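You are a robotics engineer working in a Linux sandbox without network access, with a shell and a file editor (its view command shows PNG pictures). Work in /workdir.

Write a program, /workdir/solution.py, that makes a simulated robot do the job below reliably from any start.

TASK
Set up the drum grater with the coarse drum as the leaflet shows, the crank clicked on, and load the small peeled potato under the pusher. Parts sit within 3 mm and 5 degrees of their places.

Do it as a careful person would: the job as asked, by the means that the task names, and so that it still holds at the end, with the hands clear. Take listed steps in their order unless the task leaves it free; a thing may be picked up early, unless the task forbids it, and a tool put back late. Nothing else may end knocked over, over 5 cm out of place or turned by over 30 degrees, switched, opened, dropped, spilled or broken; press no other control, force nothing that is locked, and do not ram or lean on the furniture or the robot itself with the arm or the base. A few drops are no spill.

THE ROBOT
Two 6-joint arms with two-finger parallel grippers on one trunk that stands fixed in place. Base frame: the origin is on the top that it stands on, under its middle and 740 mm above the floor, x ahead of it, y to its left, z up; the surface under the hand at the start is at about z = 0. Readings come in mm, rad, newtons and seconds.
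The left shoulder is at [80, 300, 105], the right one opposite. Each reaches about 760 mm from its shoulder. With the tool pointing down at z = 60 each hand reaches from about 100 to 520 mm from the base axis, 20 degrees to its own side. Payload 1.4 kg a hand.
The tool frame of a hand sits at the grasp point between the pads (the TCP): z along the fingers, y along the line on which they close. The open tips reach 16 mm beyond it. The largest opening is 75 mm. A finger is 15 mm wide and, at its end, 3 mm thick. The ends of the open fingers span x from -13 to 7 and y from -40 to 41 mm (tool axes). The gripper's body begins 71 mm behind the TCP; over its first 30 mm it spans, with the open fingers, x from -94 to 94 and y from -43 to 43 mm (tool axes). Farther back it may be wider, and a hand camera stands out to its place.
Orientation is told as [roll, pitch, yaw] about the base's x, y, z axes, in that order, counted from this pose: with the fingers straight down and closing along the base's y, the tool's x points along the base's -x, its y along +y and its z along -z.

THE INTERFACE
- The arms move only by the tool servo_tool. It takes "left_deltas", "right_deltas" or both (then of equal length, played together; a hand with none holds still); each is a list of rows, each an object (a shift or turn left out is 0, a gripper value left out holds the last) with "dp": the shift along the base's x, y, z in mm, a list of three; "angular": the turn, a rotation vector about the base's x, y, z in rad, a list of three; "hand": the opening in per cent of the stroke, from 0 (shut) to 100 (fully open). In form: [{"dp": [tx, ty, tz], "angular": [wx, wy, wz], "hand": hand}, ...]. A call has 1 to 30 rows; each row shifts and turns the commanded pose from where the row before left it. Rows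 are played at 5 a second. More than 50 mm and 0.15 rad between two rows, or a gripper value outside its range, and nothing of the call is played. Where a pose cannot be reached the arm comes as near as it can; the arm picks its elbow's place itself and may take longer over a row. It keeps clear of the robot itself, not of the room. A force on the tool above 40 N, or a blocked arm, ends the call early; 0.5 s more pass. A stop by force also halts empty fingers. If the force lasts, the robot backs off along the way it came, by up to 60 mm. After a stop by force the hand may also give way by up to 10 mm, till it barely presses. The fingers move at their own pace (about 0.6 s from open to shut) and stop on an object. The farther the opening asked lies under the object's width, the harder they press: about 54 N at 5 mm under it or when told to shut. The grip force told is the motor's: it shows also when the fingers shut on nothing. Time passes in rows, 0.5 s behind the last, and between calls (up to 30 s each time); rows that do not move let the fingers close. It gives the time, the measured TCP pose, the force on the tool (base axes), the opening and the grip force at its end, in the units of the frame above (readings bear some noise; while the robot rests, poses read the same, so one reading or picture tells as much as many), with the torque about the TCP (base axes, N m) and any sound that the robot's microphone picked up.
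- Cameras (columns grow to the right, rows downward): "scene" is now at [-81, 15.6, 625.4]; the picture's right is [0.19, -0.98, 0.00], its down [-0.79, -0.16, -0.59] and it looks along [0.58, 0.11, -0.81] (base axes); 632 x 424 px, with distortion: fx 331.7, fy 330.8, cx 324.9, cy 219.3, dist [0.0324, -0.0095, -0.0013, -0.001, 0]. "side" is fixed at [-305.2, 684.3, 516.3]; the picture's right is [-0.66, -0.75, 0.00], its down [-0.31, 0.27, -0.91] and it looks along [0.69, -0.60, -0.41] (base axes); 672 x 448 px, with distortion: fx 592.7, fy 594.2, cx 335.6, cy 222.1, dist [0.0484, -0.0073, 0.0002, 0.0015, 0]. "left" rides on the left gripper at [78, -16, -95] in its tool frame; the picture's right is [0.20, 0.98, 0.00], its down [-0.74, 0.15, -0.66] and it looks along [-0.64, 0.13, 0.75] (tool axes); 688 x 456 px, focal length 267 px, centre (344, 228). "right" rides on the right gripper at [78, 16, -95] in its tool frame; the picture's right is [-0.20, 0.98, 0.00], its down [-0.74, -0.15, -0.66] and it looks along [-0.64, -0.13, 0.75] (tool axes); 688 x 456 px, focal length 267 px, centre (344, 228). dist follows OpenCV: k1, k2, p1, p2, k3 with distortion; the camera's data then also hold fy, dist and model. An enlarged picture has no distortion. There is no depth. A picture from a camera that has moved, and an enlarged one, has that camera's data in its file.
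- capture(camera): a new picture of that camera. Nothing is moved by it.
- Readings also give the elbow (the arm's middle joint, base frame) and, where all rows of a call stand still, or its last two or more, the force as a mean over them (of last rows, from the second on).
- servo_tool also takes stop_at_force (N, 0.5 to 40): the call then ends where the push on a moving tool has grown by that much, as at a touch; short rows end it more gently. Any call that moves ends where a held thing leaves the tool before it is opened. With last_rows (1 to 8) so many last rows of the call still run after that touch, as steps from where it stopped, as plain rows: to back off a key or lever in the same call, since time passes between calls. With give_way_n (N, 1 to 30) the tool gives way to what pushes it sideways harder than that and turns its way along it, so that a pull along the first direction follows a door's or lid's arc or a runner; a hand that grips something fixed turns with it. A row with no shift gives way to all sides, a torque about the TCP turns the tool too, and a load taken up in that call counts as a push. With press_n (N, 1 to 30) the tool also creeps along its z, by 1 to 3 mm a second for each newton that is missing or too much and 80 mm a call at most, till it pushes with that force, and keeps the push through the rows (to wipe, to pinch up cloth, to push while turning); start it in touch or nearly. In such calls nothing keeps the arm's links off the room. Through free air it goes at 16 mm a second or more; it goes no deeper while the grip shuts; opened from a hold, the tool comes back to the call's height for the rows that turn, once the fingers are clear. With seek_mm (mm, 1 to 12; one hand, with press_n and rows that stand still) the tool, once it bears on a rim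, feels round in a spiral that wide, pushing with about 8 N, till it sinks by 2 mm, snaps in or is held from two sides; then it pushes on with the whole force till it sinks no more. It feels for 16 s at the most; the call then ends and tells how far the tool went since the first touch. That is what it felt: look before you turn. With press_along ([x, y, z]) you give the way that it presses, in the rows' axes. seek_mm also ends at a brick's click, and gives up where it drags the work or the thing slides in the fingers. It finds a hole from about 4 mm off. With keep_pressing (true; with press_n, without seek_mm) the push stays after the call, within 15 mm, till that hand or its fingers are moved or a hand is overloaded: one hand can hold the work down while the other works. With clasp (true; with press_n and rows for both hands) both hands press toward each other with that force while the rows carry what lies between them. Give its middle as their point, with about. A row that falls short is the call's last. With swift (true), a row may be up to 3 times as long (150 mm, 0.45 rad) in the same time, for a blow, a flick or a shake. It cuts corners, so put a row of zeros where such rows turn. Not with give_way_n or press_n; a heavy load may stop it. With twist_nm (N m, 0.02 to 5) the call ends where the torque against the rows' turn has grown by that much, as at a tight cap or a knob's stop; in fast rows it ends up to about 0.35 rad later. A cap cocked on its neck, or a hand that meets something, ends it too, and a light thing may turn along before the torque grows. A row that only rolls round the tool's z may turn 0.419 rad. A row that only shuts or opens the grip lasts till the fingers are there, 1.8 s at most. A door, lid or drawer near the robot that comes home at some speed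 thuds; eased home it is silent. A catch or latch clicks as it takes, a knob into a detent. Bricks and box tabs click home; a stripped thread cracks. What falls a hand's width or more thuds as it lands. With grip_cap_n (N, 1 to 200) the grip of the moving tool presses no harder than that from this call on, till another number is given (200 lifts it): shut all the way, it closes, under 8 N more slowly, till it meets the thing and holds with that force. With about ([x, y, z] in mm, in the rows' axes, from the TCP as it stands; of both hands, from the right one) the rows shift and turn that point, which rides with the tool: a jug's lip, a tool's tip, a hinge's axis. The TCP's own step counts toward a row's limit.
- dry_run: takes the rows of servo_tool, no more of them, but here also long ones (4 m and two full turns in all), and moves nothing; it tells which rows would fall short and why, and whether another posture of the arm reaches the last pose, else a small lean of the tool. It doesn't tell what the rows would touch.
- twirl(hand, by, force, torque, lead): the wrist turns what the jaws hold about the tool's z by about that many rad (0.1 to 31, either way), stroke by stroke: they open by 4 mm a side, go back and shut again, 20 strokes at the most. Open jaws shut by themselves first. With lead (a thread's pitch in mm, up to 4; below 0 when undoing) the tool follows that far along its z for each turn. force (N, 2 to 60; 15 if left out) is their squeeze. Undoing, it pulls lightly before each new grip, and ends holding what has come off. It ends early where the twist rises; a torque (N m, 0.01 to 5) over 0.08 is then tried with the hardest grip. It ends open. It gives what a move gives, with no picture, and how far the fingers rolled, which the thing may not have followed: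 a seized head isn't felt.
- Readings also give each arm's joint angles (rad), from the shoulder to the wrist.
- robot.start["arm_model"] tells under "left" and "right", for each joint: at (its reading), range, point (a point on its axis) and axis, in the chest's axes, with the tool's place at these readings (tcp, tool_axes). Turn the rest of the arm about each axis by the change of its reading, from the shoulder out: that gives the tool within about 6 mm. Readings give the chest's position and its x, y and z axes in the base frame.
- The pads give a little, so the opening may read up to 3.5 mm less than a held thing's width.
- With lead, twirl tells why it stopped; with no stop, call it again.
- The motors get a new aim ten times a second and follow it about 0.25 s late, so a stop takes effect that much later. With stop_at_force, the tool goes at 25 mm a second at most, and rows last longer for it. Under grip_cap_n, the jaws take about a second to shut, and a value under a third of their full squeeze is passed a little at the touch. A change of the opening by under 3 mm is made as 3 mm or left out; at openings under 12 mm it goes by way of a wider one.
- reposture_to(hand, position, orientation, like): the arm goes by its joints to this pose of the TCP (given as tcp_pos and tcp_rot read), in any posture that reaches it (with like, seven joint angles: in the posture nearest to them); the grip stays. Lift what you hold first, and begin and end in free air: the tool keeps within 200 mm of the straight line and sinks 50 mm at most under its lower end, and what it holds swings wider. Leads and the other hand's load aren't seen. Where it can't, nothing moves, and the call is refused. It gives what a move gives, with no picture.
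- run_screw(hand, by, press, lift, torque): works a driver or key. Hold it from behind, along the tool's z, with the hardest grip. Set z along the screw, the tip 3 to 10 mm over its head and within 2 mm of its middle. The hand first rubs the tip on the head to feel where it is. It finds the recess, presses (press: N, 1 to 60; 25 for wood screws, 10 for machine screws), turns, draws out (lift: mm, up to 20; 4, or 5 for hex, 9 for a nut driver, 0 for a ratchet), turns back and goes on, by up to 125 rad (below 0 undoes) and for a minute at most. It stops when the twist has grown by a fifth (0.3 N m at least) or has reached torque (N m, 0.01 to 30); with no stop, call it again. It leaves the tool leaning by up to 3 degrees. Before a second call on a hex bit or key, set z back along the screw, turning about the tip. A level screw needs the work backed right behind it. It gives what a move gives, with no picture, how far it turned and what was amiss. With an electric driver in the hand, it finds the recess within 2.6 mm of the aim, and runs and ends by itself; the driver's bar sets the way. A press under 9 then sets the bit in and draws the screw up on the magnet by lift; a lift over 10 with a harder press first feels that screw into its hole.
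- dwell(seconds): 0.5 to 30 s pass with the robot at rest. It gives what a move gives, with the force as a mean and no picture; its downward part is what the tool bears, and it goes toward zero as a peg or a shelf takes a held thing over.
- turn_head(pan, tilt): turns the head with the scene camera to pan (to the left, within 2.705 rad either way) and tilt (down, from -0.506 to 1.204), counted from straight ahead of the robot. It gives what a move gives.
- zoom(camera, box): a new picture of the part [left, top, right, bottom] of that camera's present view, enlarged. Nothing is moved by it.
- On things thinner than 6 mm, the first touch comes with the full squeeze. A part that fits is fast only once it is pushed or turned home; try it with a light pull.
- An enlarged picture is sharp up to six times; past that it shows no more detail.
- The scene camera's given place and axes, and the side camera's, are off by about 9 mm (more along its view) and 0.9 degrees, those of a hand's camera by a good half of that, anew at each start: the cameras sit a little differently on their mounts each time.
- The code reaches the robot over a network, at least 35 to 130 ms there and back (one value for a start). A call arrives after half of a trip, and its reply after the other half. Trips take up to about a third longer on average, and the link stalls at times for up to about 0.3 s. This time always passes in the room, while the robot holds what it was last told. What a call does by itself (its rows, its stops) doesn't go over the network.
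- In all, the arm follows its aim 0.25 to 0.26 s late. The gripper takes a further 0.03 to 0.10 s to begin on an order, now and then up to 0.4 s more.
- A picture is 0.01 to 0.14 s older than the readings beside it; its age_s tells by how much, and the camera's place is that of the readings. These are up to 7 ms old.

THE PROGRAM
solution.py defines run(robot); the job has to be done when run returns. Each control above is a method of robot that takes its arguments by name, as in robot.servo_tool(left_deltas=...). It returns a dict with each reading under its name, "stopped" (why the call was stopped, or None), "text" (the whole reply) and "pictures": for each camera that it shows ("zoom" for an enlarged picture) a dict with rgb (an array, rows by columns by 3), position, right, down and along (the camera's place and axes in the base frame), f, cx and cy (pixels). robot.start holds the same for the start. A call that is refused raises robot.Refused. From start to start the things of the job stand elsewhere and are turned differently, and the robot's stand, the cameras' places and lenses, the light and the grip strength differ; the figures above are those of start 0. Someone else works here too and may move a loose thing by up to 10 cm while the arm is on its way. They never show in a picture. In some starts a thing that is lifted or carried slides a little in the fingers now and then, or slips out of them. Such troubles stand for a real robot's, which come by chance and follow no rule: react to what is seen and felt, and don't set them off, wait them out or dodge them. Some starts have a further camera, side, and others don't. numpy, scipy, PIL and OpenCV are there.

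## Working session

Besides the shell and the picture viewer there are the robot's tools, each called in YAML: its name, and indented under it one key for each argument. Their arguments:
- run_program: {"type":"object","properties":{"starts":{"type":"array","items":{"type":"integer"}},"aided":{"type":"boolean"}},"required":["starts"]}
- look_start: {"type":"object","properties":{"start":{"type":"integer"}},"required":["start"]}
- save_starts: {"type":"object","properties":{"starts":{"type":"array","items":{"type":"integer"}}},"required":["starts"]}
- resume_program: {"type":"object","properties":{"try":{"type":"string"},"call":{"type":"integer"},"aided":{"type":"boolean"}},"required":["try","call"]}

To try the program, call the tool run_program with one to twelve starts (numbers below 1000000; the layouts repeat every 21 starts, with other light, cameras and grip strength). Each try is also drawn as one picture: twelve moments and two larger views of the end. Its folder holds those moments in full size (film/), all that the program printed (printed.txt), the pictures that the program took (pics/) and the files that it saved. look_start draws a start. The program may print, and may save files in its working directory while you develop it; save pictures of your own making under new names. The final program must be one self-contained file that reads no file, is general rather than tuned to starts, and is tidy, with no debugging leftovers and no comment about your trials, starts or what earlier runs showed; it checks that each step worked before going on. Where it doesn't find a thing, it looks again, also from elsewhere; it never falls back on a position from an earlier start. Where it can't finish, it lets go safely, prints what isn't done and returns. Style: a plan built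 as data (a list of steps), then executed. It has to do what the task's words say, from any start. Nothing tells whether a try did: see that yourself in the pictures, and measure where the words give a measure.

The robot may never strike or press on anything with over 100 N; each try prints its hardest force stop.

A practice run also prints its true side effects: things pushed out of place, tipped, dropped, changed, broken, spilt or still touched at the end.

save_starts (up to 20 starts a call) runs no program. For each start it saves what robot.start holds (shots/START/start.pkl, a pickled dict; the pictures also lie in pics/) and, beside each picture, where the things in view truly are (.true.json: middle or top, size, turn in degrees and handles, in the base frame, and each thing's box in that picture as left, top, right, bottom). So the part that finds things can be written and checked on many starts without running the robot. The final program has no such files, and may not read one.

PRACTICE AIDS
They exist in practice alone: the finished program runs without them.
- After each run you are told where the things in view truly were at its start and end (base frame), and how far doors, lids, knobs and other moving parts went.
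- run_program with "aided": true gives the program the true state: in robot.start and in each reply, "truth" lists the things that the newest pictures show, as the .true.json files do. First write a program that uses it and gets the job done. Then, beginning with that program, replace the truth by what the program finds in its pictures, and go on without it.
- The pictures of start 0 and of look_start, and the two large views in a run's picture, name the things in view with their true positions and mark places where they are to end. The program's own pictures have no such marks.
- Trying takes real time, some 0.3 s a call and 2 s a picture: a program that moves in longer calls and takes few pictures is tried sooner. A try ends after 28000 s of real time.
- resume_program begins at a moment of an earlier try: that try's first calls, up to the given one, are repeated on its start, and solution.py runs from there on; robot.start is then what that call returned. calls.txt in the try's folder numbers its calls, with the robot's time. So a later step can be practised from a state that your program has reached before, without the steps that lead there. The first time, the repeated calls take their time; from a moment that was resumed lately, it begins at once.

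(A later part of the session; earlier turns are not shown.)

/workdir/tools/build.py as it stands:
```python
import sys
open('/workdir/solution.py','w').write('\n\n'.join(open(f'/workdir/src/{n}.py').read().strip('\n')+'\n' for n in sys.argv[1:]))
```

```bash
cd /workdir; cat tools/b.sh; wc -l src/*
```

```text
#!/bin/sh
cd /workdir; python tools/build.py a_geom b_shape c_parts d_view e_fit f_space g_arm h_sight i_grasp j_job "$@"; python -m pyflakes solution.py 2>/dev/null | head; python -m py_compile solution.py
   164 src/a_geom.py
   206 src/b_shape.py
   159 src/c_parts.py
   168 src/d_view.py
    66 src/dev_basic.py
    16 src/dev_e1.py
    24 src/dev_e2.py
    54 src/dev_e3.py
    35 src/dev_e4.py
    37 src/dev_e5.py
    24 src/dev_e6.py
    63 src/dev_log.py
    11 src/dev_r1.py
    18 src/dev_truth.py
   172 src/e_fit.py
    92 src/f_space.py
   206 src/g_arm.py
   307 src/h_sight.py
   166 src/i_grasp.py
   347 src/j_job.py
    23 src/kin0.py
  2358 total
```

```bash
cd /workdir; cat src/a_geom.py src/b_shape.py src/c_parts.py
```

```text
import collections
import functools
import itertools
import math
import re

import cv2
import numpy as np
from scipy.spatial.distance import cdist
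from scipy.spatial.transform import Rotation

# ----------------------------------------------------------------------------
# Poses: 4 x 4 matrices, millimetres and radians
# ----------------------------------------------------------------------------

X, Y, Z = np.eye(3)
DEG = math.pi / 180


def unit(v):
    v = np.asarray(v, float)
    return v / np.maximum(np.linalg.norm(v, axis=-1, keepdims=True), 1e-12)


def rot(vector):
    return cv2.Rodrigues(np.asarray(vector, float))[0]


def rotvec(R):
    return Rotation.from_matrix(R).as_rotvec()


def pose(p=(0, 0, 0), R=np.eye(3)):
    T = np.eye(4)
    T[:3, :3], T[:3, 3] = R, p
    return T


def turn(vector, about=(0, 0, 0)):
    R = rot(vector)
    return pose(about - R @ np.asarray(about, float), R)


def frame(p, z, y):
    """The pose at p whose z axis is z and whose y axis lies nearest to y."""
    z = unit(z)
    x = unit(np.cross(y, z))
    return pose(p, np.column_stack([x, np.cross(z, x), z]))


def inv(T):
    out = np.zeros_like(T)
    out[..., :3, :3] = np.swapaxes(T[..., :3, :3], -1, -2)
    out[..., :3, 3] = -np.einsum('...ji,...j->...i', T[..., :3, :3], T[..., :3, 3])
    out[..., 3, 3] = 1
    return out


def apply(T, points):
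    return np.asarray(points, float) @ np.swapaxes(T[..., :3, :3], -1, -2) + (
        T[:3, 3] if T.ndim == 2 else T[..., None, :3, 3])


def shifted(T, d):
    return pose(d) @ T


def nudged(T, step):
    """T shifted by step[:3] and turned by step[3:] about its own origin."""
    return pose(T[:3, 3] + step[:3], rot(step[3:]) @ T[:3, :3])


def step_to(A, B):
    return np.concatenate([B[:3, 3] - A[:3, 3], rotvec(B[:3, :3] @ A[:3, :3].T)])


def gap(A, B):
    step = step_to(A, B)
    return np.linalg.norm(step[:3]), np.linalg.norm(step[3:])


def wrap(angle):
    return (angle + math.pi) % (2 * math.pi) - math.pi


def yaw_of(T):
    return math.atan2(T[1, 0], T[0, 0])


# ----------------------------------------------------------------------------
# Arm kinematics
# ----------------------------------------------------------------------------

SIDE = {'left': 1.0, 'right': -1.0}
OTHER = {'left': 'right', 'right': 'left'}
TOOL_DOWN = np.diag([-1.0, 1.0, -1.0])
UPPER_ARM, FOREARM, FOREARM_BEND, WRIST = 264.0, 252.24, 0.24017, 74.04
TOOL_AHEAD, TOOL_ASIDE = 166.3, 44.0
Q_LOW = np.array([-2.5, -1.536, 0.035, -1.536, -1.536, -2.059])
Q_HIGH = np.array([2.5, 2.059, 3.054, 1.536, 1.536, 2.059])


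def column(side):
    return np.array([60.0, 300 * SIDE[side], 105.0])


def chain(side, q):
    """Points (shoulder, elbow, wrist, wrist end), joint axes and tool pose."""
    q = np.asarray(q, float)
    angle = [q[..., i, None] for i in range(6)]
    out = np.cos(angle[0]) * X + np.sin(angle[0]) * Y
    across = np.cos(angle[0]) * Y - np.sin(angle[0]) * X

    def leaning(a):
        return np.sin(a) * out + np.cos(a) * Z

    pitch = angle[1] + angle[2] + angle[3]
    shoulder = column(side) + 20 * out
    elbow = shoulder + UPPER_ARM * leaning(angle[1])
    wrist = elbow + FOREARM * leaning(angle[1] + angle[2] - FOREARM_BEND)
    end = wrist + WRIST * leaning(pitch)
    z = np.cos(angle[4]) * leaning(pitch) + np.sin(angle[4]) * across
    x0 = leaning(pitch + math.pi / 2)
    x = np.cos(angle[5]) * x0 + np.sin(angle[5]) * np.cross(z, x0)
    T = np.zeros(q.shape[:-1] + (4, 4))
    T[..., :3, :] = np.stack([x, np.cross(z, x), z, end + TOOL_AHEAD * z + TOOL_ASIDE * x], -1)
    T[..., 3, 3] = 1
    return (shoulder, elbow, wrist, end), (Z + 0 * z, across, across, across, -x0, z), T


def forward(side, q):
    return chain(side, q)[2]


def jacobian(side, q):
    (shoulder, elbow, wrist, end), axes, T = chain(side, q)
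    pivots = (column(side), shoulder, elbow, wrist, end, end)
    return np.array([np.concatenate([np.cross(a, T[:3, 3] - p), a]) for a, p in zip(axes, pivots)]).T


def inverse(side, T):
    """Joint angles for tool poses, and how far inside their ranges they lie."""
    x, z = T[..., :3, 0], T[..., :3, 2]
    end = T[..., :3, 3] - TOOL_AHEAD * z - TOOL_ASIDE * x - column(side)
    q1 = np.arctan2(end[..., 1], end[..., 0])
    c, s = np.cos(q1), np.sin(q1)
    pitch = np.arctan2(z[..., 0] * c + z[..., 1] * s, z[..., 2])
    q5 = np.arcsin(np.clip(z[..., 1] * c - z[..., 0] * s, -1, 1))
    r = np.hypot(end[..., 0], end[..., 1]) - 20 - WRIST * np.sin(pitch)
    h = end[..., 2] - WRIST * np.cos(pitch)
    cos_elbow = (r * r + h * h - UPPER_ARM ** 2 - FOREARM ** 2) / (2 * UPPER_ARM * FOREARM)
    bend = np.arccos(np.clip(cos_elbow, -1, 1))
    q2 = np.arctan2(r, h) - np.arctan2(FOREARM * np.sin(bend), UPPER_ARM + FOREARM * np.cos(bend))
    q3 = bend + FOREARM_BEND
    x0 = np.stack([np.cos(pitch) * c, np.cos(pitch) * s, -np.sin(pitch)], -1)
    q6 = np.arctan2((x * np.cross(z, x0)).sum(-1), (x * x0).sum(-1))
    q = np.stack([q1, q2, q3, wrap(pitch - q2 - q3), q5, q6], -1)
    room = np.minimum(q - Q_LOW, Q_HIGH - q).min(-1)
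    return q, np.minimum(np.minimum(room, bend - 0.3), 1.4 - np.abs(q5))


def read_pose(reply, side):
    R = Rotation.from_euler('xyz', reply[side + '_tcp_rot']).as_matrix() @ TOOL_DOWN
    return pose(reply[side + '_tcp_pos'], R)
# ----------------------------------------------------------------------------
# Shapes: unions of convex solids, with the lines that show in a picture
# ----------------------------------------------------------------------------

COLOURS = ('green', 'red', 'cream', 'steel', 'yellow', 'black', 'wood', 'potato')


class Solid:
    """A convex body lofted through rings of corners that run anticlockwise."""

    def __init__(self, colour, rings, lines=True, shown=slice(None)):
        rings = np.asarray(rings, float)
        after = np.roll(rings, -1, 1)
        axis = unit(np.cross(rings[0], after[0]).sum(0))
        walls = unit(np.cross(after[1:] - rings[:-1], rings[1:] - after[:-1]))
        caps = np.broadcast_to(axis, rings[:1].shape)
        faces = np.concatenate([-caps, walls, caps])
        normals = np.concatenate([walls.reshape(-1, 3), [-axis, axis]])
        self.colour = COLOURS.index(colour)
        self.corners = rings.reshape(-1, 3)
        self.planes = normals, (self.corners @ normals.T).max(0)
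        self.centre = (self.corners.min(0) + self.corners.max(0)) / 2
        self.half = self.corners.max(0) - self.centre
        self.radius = np.linalg.norm(self.corners - self.centre, axis=1).max()
        self.wires = np.concatenate([np.stack(ends, -2).reshape(-1, 2, 3)
                                     for ends in ((rings, after), (rings[:-1], rings[1:]))])
        around = np.stack([rings, after, faces[:-1], faces[1:]], -2)[shown].reshape(-1, 4, 3)
        along = np.stack([rings[:-1], rings[1:], np.roll(walls, 1, 1), walls], -2).reshape(-1, 4, 3)
        self.edges = np.concatenate([around, along])[:None if lines else 0]

    def mark(self, ring, normal):
        """Adds the outline of an opening in the face with this normal."""
        normal = np.broadcast_to(normal, ring.shape)
        self.edges = np.concatenate([self.edges, np.stack([ring, np.roll(ring, -1, 0), normal, normal], 1)])
        return self

    def height_over(self, points):
        """How far points lie outside at the least; below zero inside."""
        return (points @ self.planes[0].T - self.planes[1]).max(-1)

    def blocks(self, eye, rays):
        """Which of the stretches from eye to eye + rays pass through the body."""
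        normals, offsets = self.planes
        slope = rays @ normals.T
        with np.errstate(divide='ignore', invalid='ignore'):
            t = (offsets - 0.2 - normals @ eye) / slope
        enter = np.where(slope < 0, t, 0).max(1)
        return enter < np.where(slope >= 0, t, 1).min(1)


def circle(centre, radius, axis=Z, corners=40):
    a = np.arange(corners) * 2 * math.pi / corners
    u = np.roll(np.abs(axis), 1)
    return centre + radius * (np.outer(np.cos(a), u) + np.outer(np.sin(a), np.cross(axis, u)))


def oblong(centre, length, width, radius=0.0):
    """A level rectangle, with round corners if radius is given."""
    points = []
    for k, (i, j) in enumerate([(1, 1), (-1, 1), (-1, -1), (1, -1)]):
        for a in (k + np.linspace(0, 1, 6 if radius else 1)) * math.pi / 2:
            points.append([i * (length / 2 - radius) + radius * math.cos(a),
                           j * (width / 2 - radius) + radius * math.sin(a), 0])
    return np.array(points) + centre


def lathe(colour, profile, axis=Z, origin=(0, 0, 0), corners=40, lines=True):
    """A round body from (place along the axis, radius) pairs."""
    return Solid(colour, [circle(origin + h * axis, r, axis, corners) for h, r in profile], lines)


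def block(colour, x, y, z, radius=0.0, lines=True):
    """A box from its spans along x, y and z."""
    middle = np.array([sum(x) / 2, sum(y) / 2, 0])
    return Solid(colour, [oblong(middle + h * Z, x[1] - x[0], y[1] - y[0], radius) for h in z], lines)


class Shape:
    """A rigid thing made of solids."""

    def __init__(self, *solids):
        self.solids = solids
        self.corners = np.concatenate([s.corners for s in solids])
        self.centre = (self.corners.min(0) + self.corners.max(0)) / 2
        self.half = self.corners.max(0) - self.centre
        self.radius = np.linalg.norm(self.corners - self.centre, axis=1).max()
        self.edges = np.concatenate([s.edges for s in solids])
        self.colours = np.concatenate([np.full(len(s.edges), s.colour) for s in solids])
        bend = (self.edges[:, 2] * self.edges[:, 3]).sum(1)
        self.crisp = (bend < math.cos(28 * DEG)) | (self.edges[:, 2] == self.edges[:, 3]).all(1)

    def lines(self, eye, count):
        """Evenly spread points on the lines that face the eye.

        Gives their edges, their places along these, and whether they are on an outline.
        """
        a, b, n1, n2 = self.edges.transpose(1, 0, 2)
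        sight = unit(eye - a)
        f1, f2 = (n1 * sight).sum(1), (n2 * sight).sum(1)
        outline = (f1 > 0) != (f2 > 0)
        shown = np.flatnonzero(outline | self.crisp & (np.minimum(f1, f2) > 0.05))
        length = np.linalg.norm(np.cross(b[shown] - a[shown], sight[shown]), axis=1) + 1e-9
        ends = np.cumsum(length)
        at = (np.arange(count) + 0.5) / count * ends[-1]
        k = np.searchsorted(ends, at)
        return shown[k], 1 - (ends[k] - at) / length[k], outline[shown[k]]

    def on_edges(self, edge, t):
        return self.edges[edge, 0] + t[:, None] * (self.edges[edge, 1] - self.edges[edge, 0])

    def hides(self, eye, points):
        rays = points - eye
        length = np.linalg.norm(rays, axis=1)
        hidden = np.zeros(len(points), bool)
        for solid in self.solids:
            to = solid.centre - eye
            ahead = rays @ to / length
            near = np.flatnonzero(~hidden & (to @ to - ahead ** 2 < solid.radius ** 2)
                                  & (ahead - solid.radius < length))
            if len(near) and (to @ to > (solid.radius + 12) ** 2 or solid.height_over(eye) > 12):
                hidden[near] = solid.blocks(eye, rays[near])
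        return hidden

    def height_over(self, points, reach=40.0):
        """The clearance of points from the shape, told truly only up to reach."""
        out = np.full(len(points), reach)
        near = np.flatnonzero((np.abs(points - self.centre) < self.half + reach).all(1))
        for solid in self.solids if len(near) else ():
            close = near[(np.abs(points[near] - solid.centre) < solid.half + reach).all(1)]
            out[close] = np.minimum(out[close], solid.height_over(points[close]))
        return out

    @functools.lru_cache(maxsize=200)
    def skin(self, spacing):
        """Points spread over the shape's corners and edges."""
        a, b = np.concatenate([s.wires for s in self.solids]).transpose(1, 0, 2)
        points = np.concatenate([np.linspace(p, q, int(np.linalg.norm(q - p) / spacing * 2) + 2) for p, q in zip(a, b)])
        chosen, distance = [], np.linalg.norm(points - self.centre, axis=1) + spacing
        while distance.max() > 0.6 * spacing:
            chosen.append(points[distance.argmax()])
            distance = np.minimum(distance, np.linalg.norm(points - chosen[-1], axis=1))
        return np.array(chosen)


class Bowl(Shape):
    """A round shape that is open at the top, so that a finger can reach in."""

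    def __init__(self, colour, profile):
        super().__init__(lathe(colour, profile))
        corners = np.array([(0, 0), *profile], float)
        self.wall = np.concatenate([np.linspace(a, b, 16) for a, b in zip(corners, corners[1:])])

    def height_over(self, points, reach=40.0):
        out = np.full(len(points), reach)
        near = (np.abs(points - self.centre) < self.half + reach).all(1)
        flat = np.column_stack([points[near, 2], np.hypot(points[near, 0], points[near, 1])])
        out[near] = np.minimum(cdist(flat, self.wall).min(1) - 1, reach)
        return out


class Balls:
    """A rough shape made of spheres."""

    def __init__(self, centres, radii):
        self.centres, self.radii = centres, radii

    def hides(self, eye, points):
        rays, to = points - eye, self.centres - eye
        t = np.clip(rays @ to.T / (rays ** 2).sum(1)[:, None], 0, 1)
        return (np.linalg.norm(t[..., None] * rays[:, None] - to, axis=-1) < self.radii).any(1)

    def height_over(self, points, reach=40.0):
        return np.minimum((cdist(points, self.centres) - self.radii).min(1), reach)


class Frame:
    """A pose that is counted from a parent frame, or from the robot's base."""

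    def __init__(self, name, T=np.eye(4), shape=None, parent=None):
        self.name, self.local, self.shape, self.parent = name, T, shape, parent
        self.slack = np.zeros((6, 6))

    @property
    def T(self):
        return self.local if self.parent is None else self.parent.T @ self.local

    @property
    def centre(self):
        return apply(self.T, self.shape.centre)

    def lineage(self):
        return [self] + (self.parent.lineage() if self.parent else [])

    def attach(self, parent, T=None):
        """Hangs the frame on another parent, staying where it is or going to T."""
        T = self.T if T is None else T
        self.parent, self.local = parent, T if parent is None else inv(parent.T) @ T


def hidden_by(things, eye, points):
    hidden = np.zeros(len(points), bool)
    for thing in things:
        back = inv(thing.T)
        open_ = np.flatnonzero(~hidden)
        hidden[open_] = thing.shape.hides(apply(back, eye), apply(back, points[open_]))
    return hidden
# ----------------------------------------------------------------------------
# The things of the job, and the robot's own body
# ----------------------------------------------------------------------------

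def at(x=0.0, y=0.0, z=0.0):
    return np.array([x, y, z], float)


def drum_shape(colour):
    return Shape(lathe(colour, [(0, 29.5), (8.1, 29.5)], X).mark(circle(at(), 23.8, X), -X),
                 lathe('steel', [(8.1, 26.3), (74, 26.3)], X),
                 lathe(colour, [(74, 26.8), (80.2, 26.8), (83.7, 23.8)], X),
                 lathe(colour, [(83.7, 5.8), (104, 5.8), (107, 4)], X, corners=24))


def with_pin_holes(solid, x, y, z):
    for sign in (1, -1):
        solid.mark(circle(at(x, sign * y, z), 4.1, Y, 16), sign * Y)
    return solid


def plate_shape():
    plate = block('black', (-35.7, 34), (-99.4, 99.4), (0, 0.7), 8.8)
    for x, y in itertools.product((-20.8, 19.2), (-96.2, -49.8, 49.8, 96.2)):
        plate.mark(circle(at(x, y, 0.7), 3, Z, 12), Z)
    return Shape(plate, lathe('black', [(0, 42), (64, 42)], corners=12, lines=False))


def leaflet_shape():
    """A card that leans back on a stand, its foot on the y axis."""
    up, out = at(0.451, 0, 0.893), at(-0.893, 0, 0.451)

    def outline(low, high, right, left):
        return np.array([low * up + left * Y, low * up + right * Y, high * up + right * Y, high * up + left * Y])

    card = Solid('cream', [outline(2, 305, -210, 210) - out, outline(2, 305, -210, 210)])
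    for panel in ((11, 275, -201, 201), (100, 188, -201, 0), (100, 188, 0, 201)):
        card.mark(outline(*panel), out)
    return Shape(card, Solid('cream', [oblong(at(100), 190, 416), oblong(at(154, 0, 266), 30, 416)], False))


SHAPES = {
    'base': Shape(
        block('green', (-95, 95), (-58, 58), (0, 13.8), 24.6),
        lathe('green', [(13.8, 41.1), (17.6, 41.1)], origin=at(-36)),
        block('green', (20.3, 69.7), (-23.7, 23.7), (13.8, 80), 4),
        with_pin_holes(Solid('green', [oblong(at(45, 0, z), 36 - c, 34 - c)
                                       for z, c in ((80, 0), (99.8, 0), (104, 5.8))]), 45, 17, 92)),
    'housing': Shape(
        with_pin_holes(block('cream', (-25, 25), (-24, 24), (0, 33.1)), 0, 24, 12.1),
        lathe('cream', [(-42.2, 31.7), (40.1, 31.7)], X, at(z=62))
        .mark(circle(at(-42.2, 0, 62), 27.6, X), -X).mark(circle(at(40.1, 0, 62), 6.6, X, 16), X),
        block('cream', (-29, 29), (-27, 27), (62, 156)).mark(oblong(at(z=156), 52, 48), Z)),
    'pin': Shape(
        lathe('red', [(0, 9), (17.4, 9)], X, corners=24),
        lathe('steel', [(17.4, 3.55), (72.3, 3.55), (74, 2)], X, corners=24)),
    'drum': drum_shape('red'),
    'fine drum': drum_shape('yellow'),
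    'crank': Shape(
        lathe('green', [(0, 11), (23.8, 11)], X, corners=24).mark(circle(at(), 7.85, X, 24), -X),
        block('green', (18.1, 24), (-7.2, 7.2), (-57.3, -5)),
        lathe('red', [(24.5, 8), (28.2, 10.9), (54.4, 10.9), (56, 9)], X, at(z=-52), 24)),
    'pusher': Shape(
        block('green', (-24.6, 24.6), (-22.7, 22.7), (0, 47), 3),
        block('green', (-29, 29), (-27, 27), (47, 50.4), 5),
        lathe('green', [(50.4, 8.8), (60.6, 8.8)], corners=24),
        lathe('green', [(60.6, 8.8), (64.5, 14.8), (74, 14.8)], corners=24)),
    'bowl': Bowl('steel', [(0, 36), (10, 41.9), (21, 46.2), (47, 49.8)]),
    'potato': Shape(lathe('potato', [(-23 * math.cos(a), 21 * math.sin(a)) for a in np.linspace(0.2, 2.94, 11)],
                          X, corners=20)),
    'board': Shape(block('wood', (-125, 125), (-115, 115), (0, 10), 10)),
    'leaflet': leaflet_shape(),
    'plate': plate_shape(),
}

# What a thing rests on: its own directions that can point up, the usual ones first.
RESTS = {
    'board': [[Z]], 'leaflet': [[Z]], 'base': [[Z]],
    'housing': [[Z], [X, Y, -Y], [-X, -Z]],
    'drum': [[Z], [X]], 'fine drum': [[Z]],
    'pusher': [[Z], [X, Y, -Z]],
    'bowl': [[Z]],
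    'crank': [[Y, -Y]],
    'pin': [[at(0.34, 0, 0.94), at(-0.1, 0, 1)], [X]],
    'potato': [[Z]],
}
ROUGHNESS = {'potato': 1.0, 'leaflet': 0.7}    # mm, where a shape is known less well than usual
ROUND = {'bowl': Z, 'drum': X, 'fine drum': X, 'pin': X, 'potato': X}

WEIGHTS = {'base': 0.0, 'bowl': 0.6, 'housing': 1.5, 'pin': 0.2, 'drum': 0.9, 'crank': 0.3, 'potato': 0.45, 'pusher': 0.6}


def resting(shape, up, spot, yaw):
    """The pose of a shape that stands with this direction up and its middle over a spot."""
    R = rot(yaw * Z) @ frame((0, 0, 0), up, Y if abs(up[1]) < 0.5 else X)[:3, :3].T
    return pose(spot - R @ shape.centre * [1, 1, 0] - (shape.corners @ R[2]).min() * Z, R)


# Sections through a finger: z, back and front along x, inner and outer face beyond the gap.
FINGER = ((-61, -62, 7.3, 4, 25), (-50, -63, 7.3, 3.2, 22.5), (-29.5, -43.3, 7.2, 1.9, 14.2),
          (-13.5, -28.7, 7.1, 0.9, 7.5), (-3.5, -19.8, 7.1, 0.3, 5.6), (8.5, -8.6, 7, 0, 3.6),
          (13.7, -3.5, 6.9, 0, 2.6))


def span(a, b):
    return min(a, b), max(a, b)


def camera_mount(side):
    m = -SIDE[side]
    return frame((77.5, 16 * m, -95.5), (-0.643, -0.133 * m, 0.7543), (-0.7385, -0.1532 * m, -0.6566))


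@functools.lru_cache(maxsize=400)
def finger_solids(opening):
    solids = []
    for sign in (1, -1):
        rings = []
        for z, back, front, inner, outer in FINGER:
            low, high = span(sign * (opening / 2 + inner), sign * (opening / 2 + outer))
            rings.append([(front, high, z), (back, high, z), (back, low, z), (front, low, z)])
        solids += [Solid('black', rings[k:k + 2], k > 1, slice(1, 2 if k == 5 else 0)) for k in range(6)]
    return solids


@functools.lru_cache(maxsize=400)
def hand_shape(side, opening):
    m, half = -SIDE[side], opening / 2
    boxes = [((-50, 12), span(m * (-half - 24), m * (33 - half)), (-76, -60)),
             ((-90, -35), span(m * (half + 24), m * (half - 33)), (-76, -58)),
             ((-94, 6), (-45, 45), (-92, -71)),
             ((-94, -70), (-16, 16), (-122, -92)),
             ((79, 104), span(m * 2, m * 34), (-124, -96)),
             ((-15, 79), span(m * 2, m * 20), (-130, -112))]
    return Shape(*finger_solids(opening), *(block('black', *box, lines=False) for box in boxes),
                 lathe('black', [(-175, 31), (-92, 31)], origin=at(-TOOL_ASIDE), corners=8, lines=False))


@functools.lru_cache(maxsize=400)
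def hand_skin(side, opening):
    """Points on the fingers, and on the rest of the hand."""
    solids = hand_shape(side, opening).solids
    return Shape(*solids[:12]).skin(13), Shape(*solids[12:]).skin(30)


LINK_RADII = np.array([52, 40, 38, 42, 56, 46, 36, 36, 38, 48, 46, 42, 40.0])


def link_centres(side, q):
    (shoulder, elbow, wrist, end), axes, _ = chain(side, q)
    ahead = unit(wrist - elbow)
    bracket = elbow + 60 * (math.cos(FOREARM_BEND) * np.cross(ahead, axes[1]) - math.sin(FOREARM_BEND) * ahead)
    upper = [shoulder + t * (elbow - shoulder) for t in (0, 0.27, 0.5, 0.73, 1)]
    fore = [bracket + t * (wrist - bracket) for t in (0.1, 0.35, 0.55, 0.77, 1)]
    return np.stack(upper + fore + [end, end + 50 * axes[4], end + 85 * axes[4]], -2)


TRUNK = Frame('trunk', shape=Balls(np.array([at(-80 * t, 0, 30 + 600 * t) for t in np.linspace(0, 1, 16)]),
                                   np.array([70, 65] + [45] * 12 + [65, 75.0])))
```

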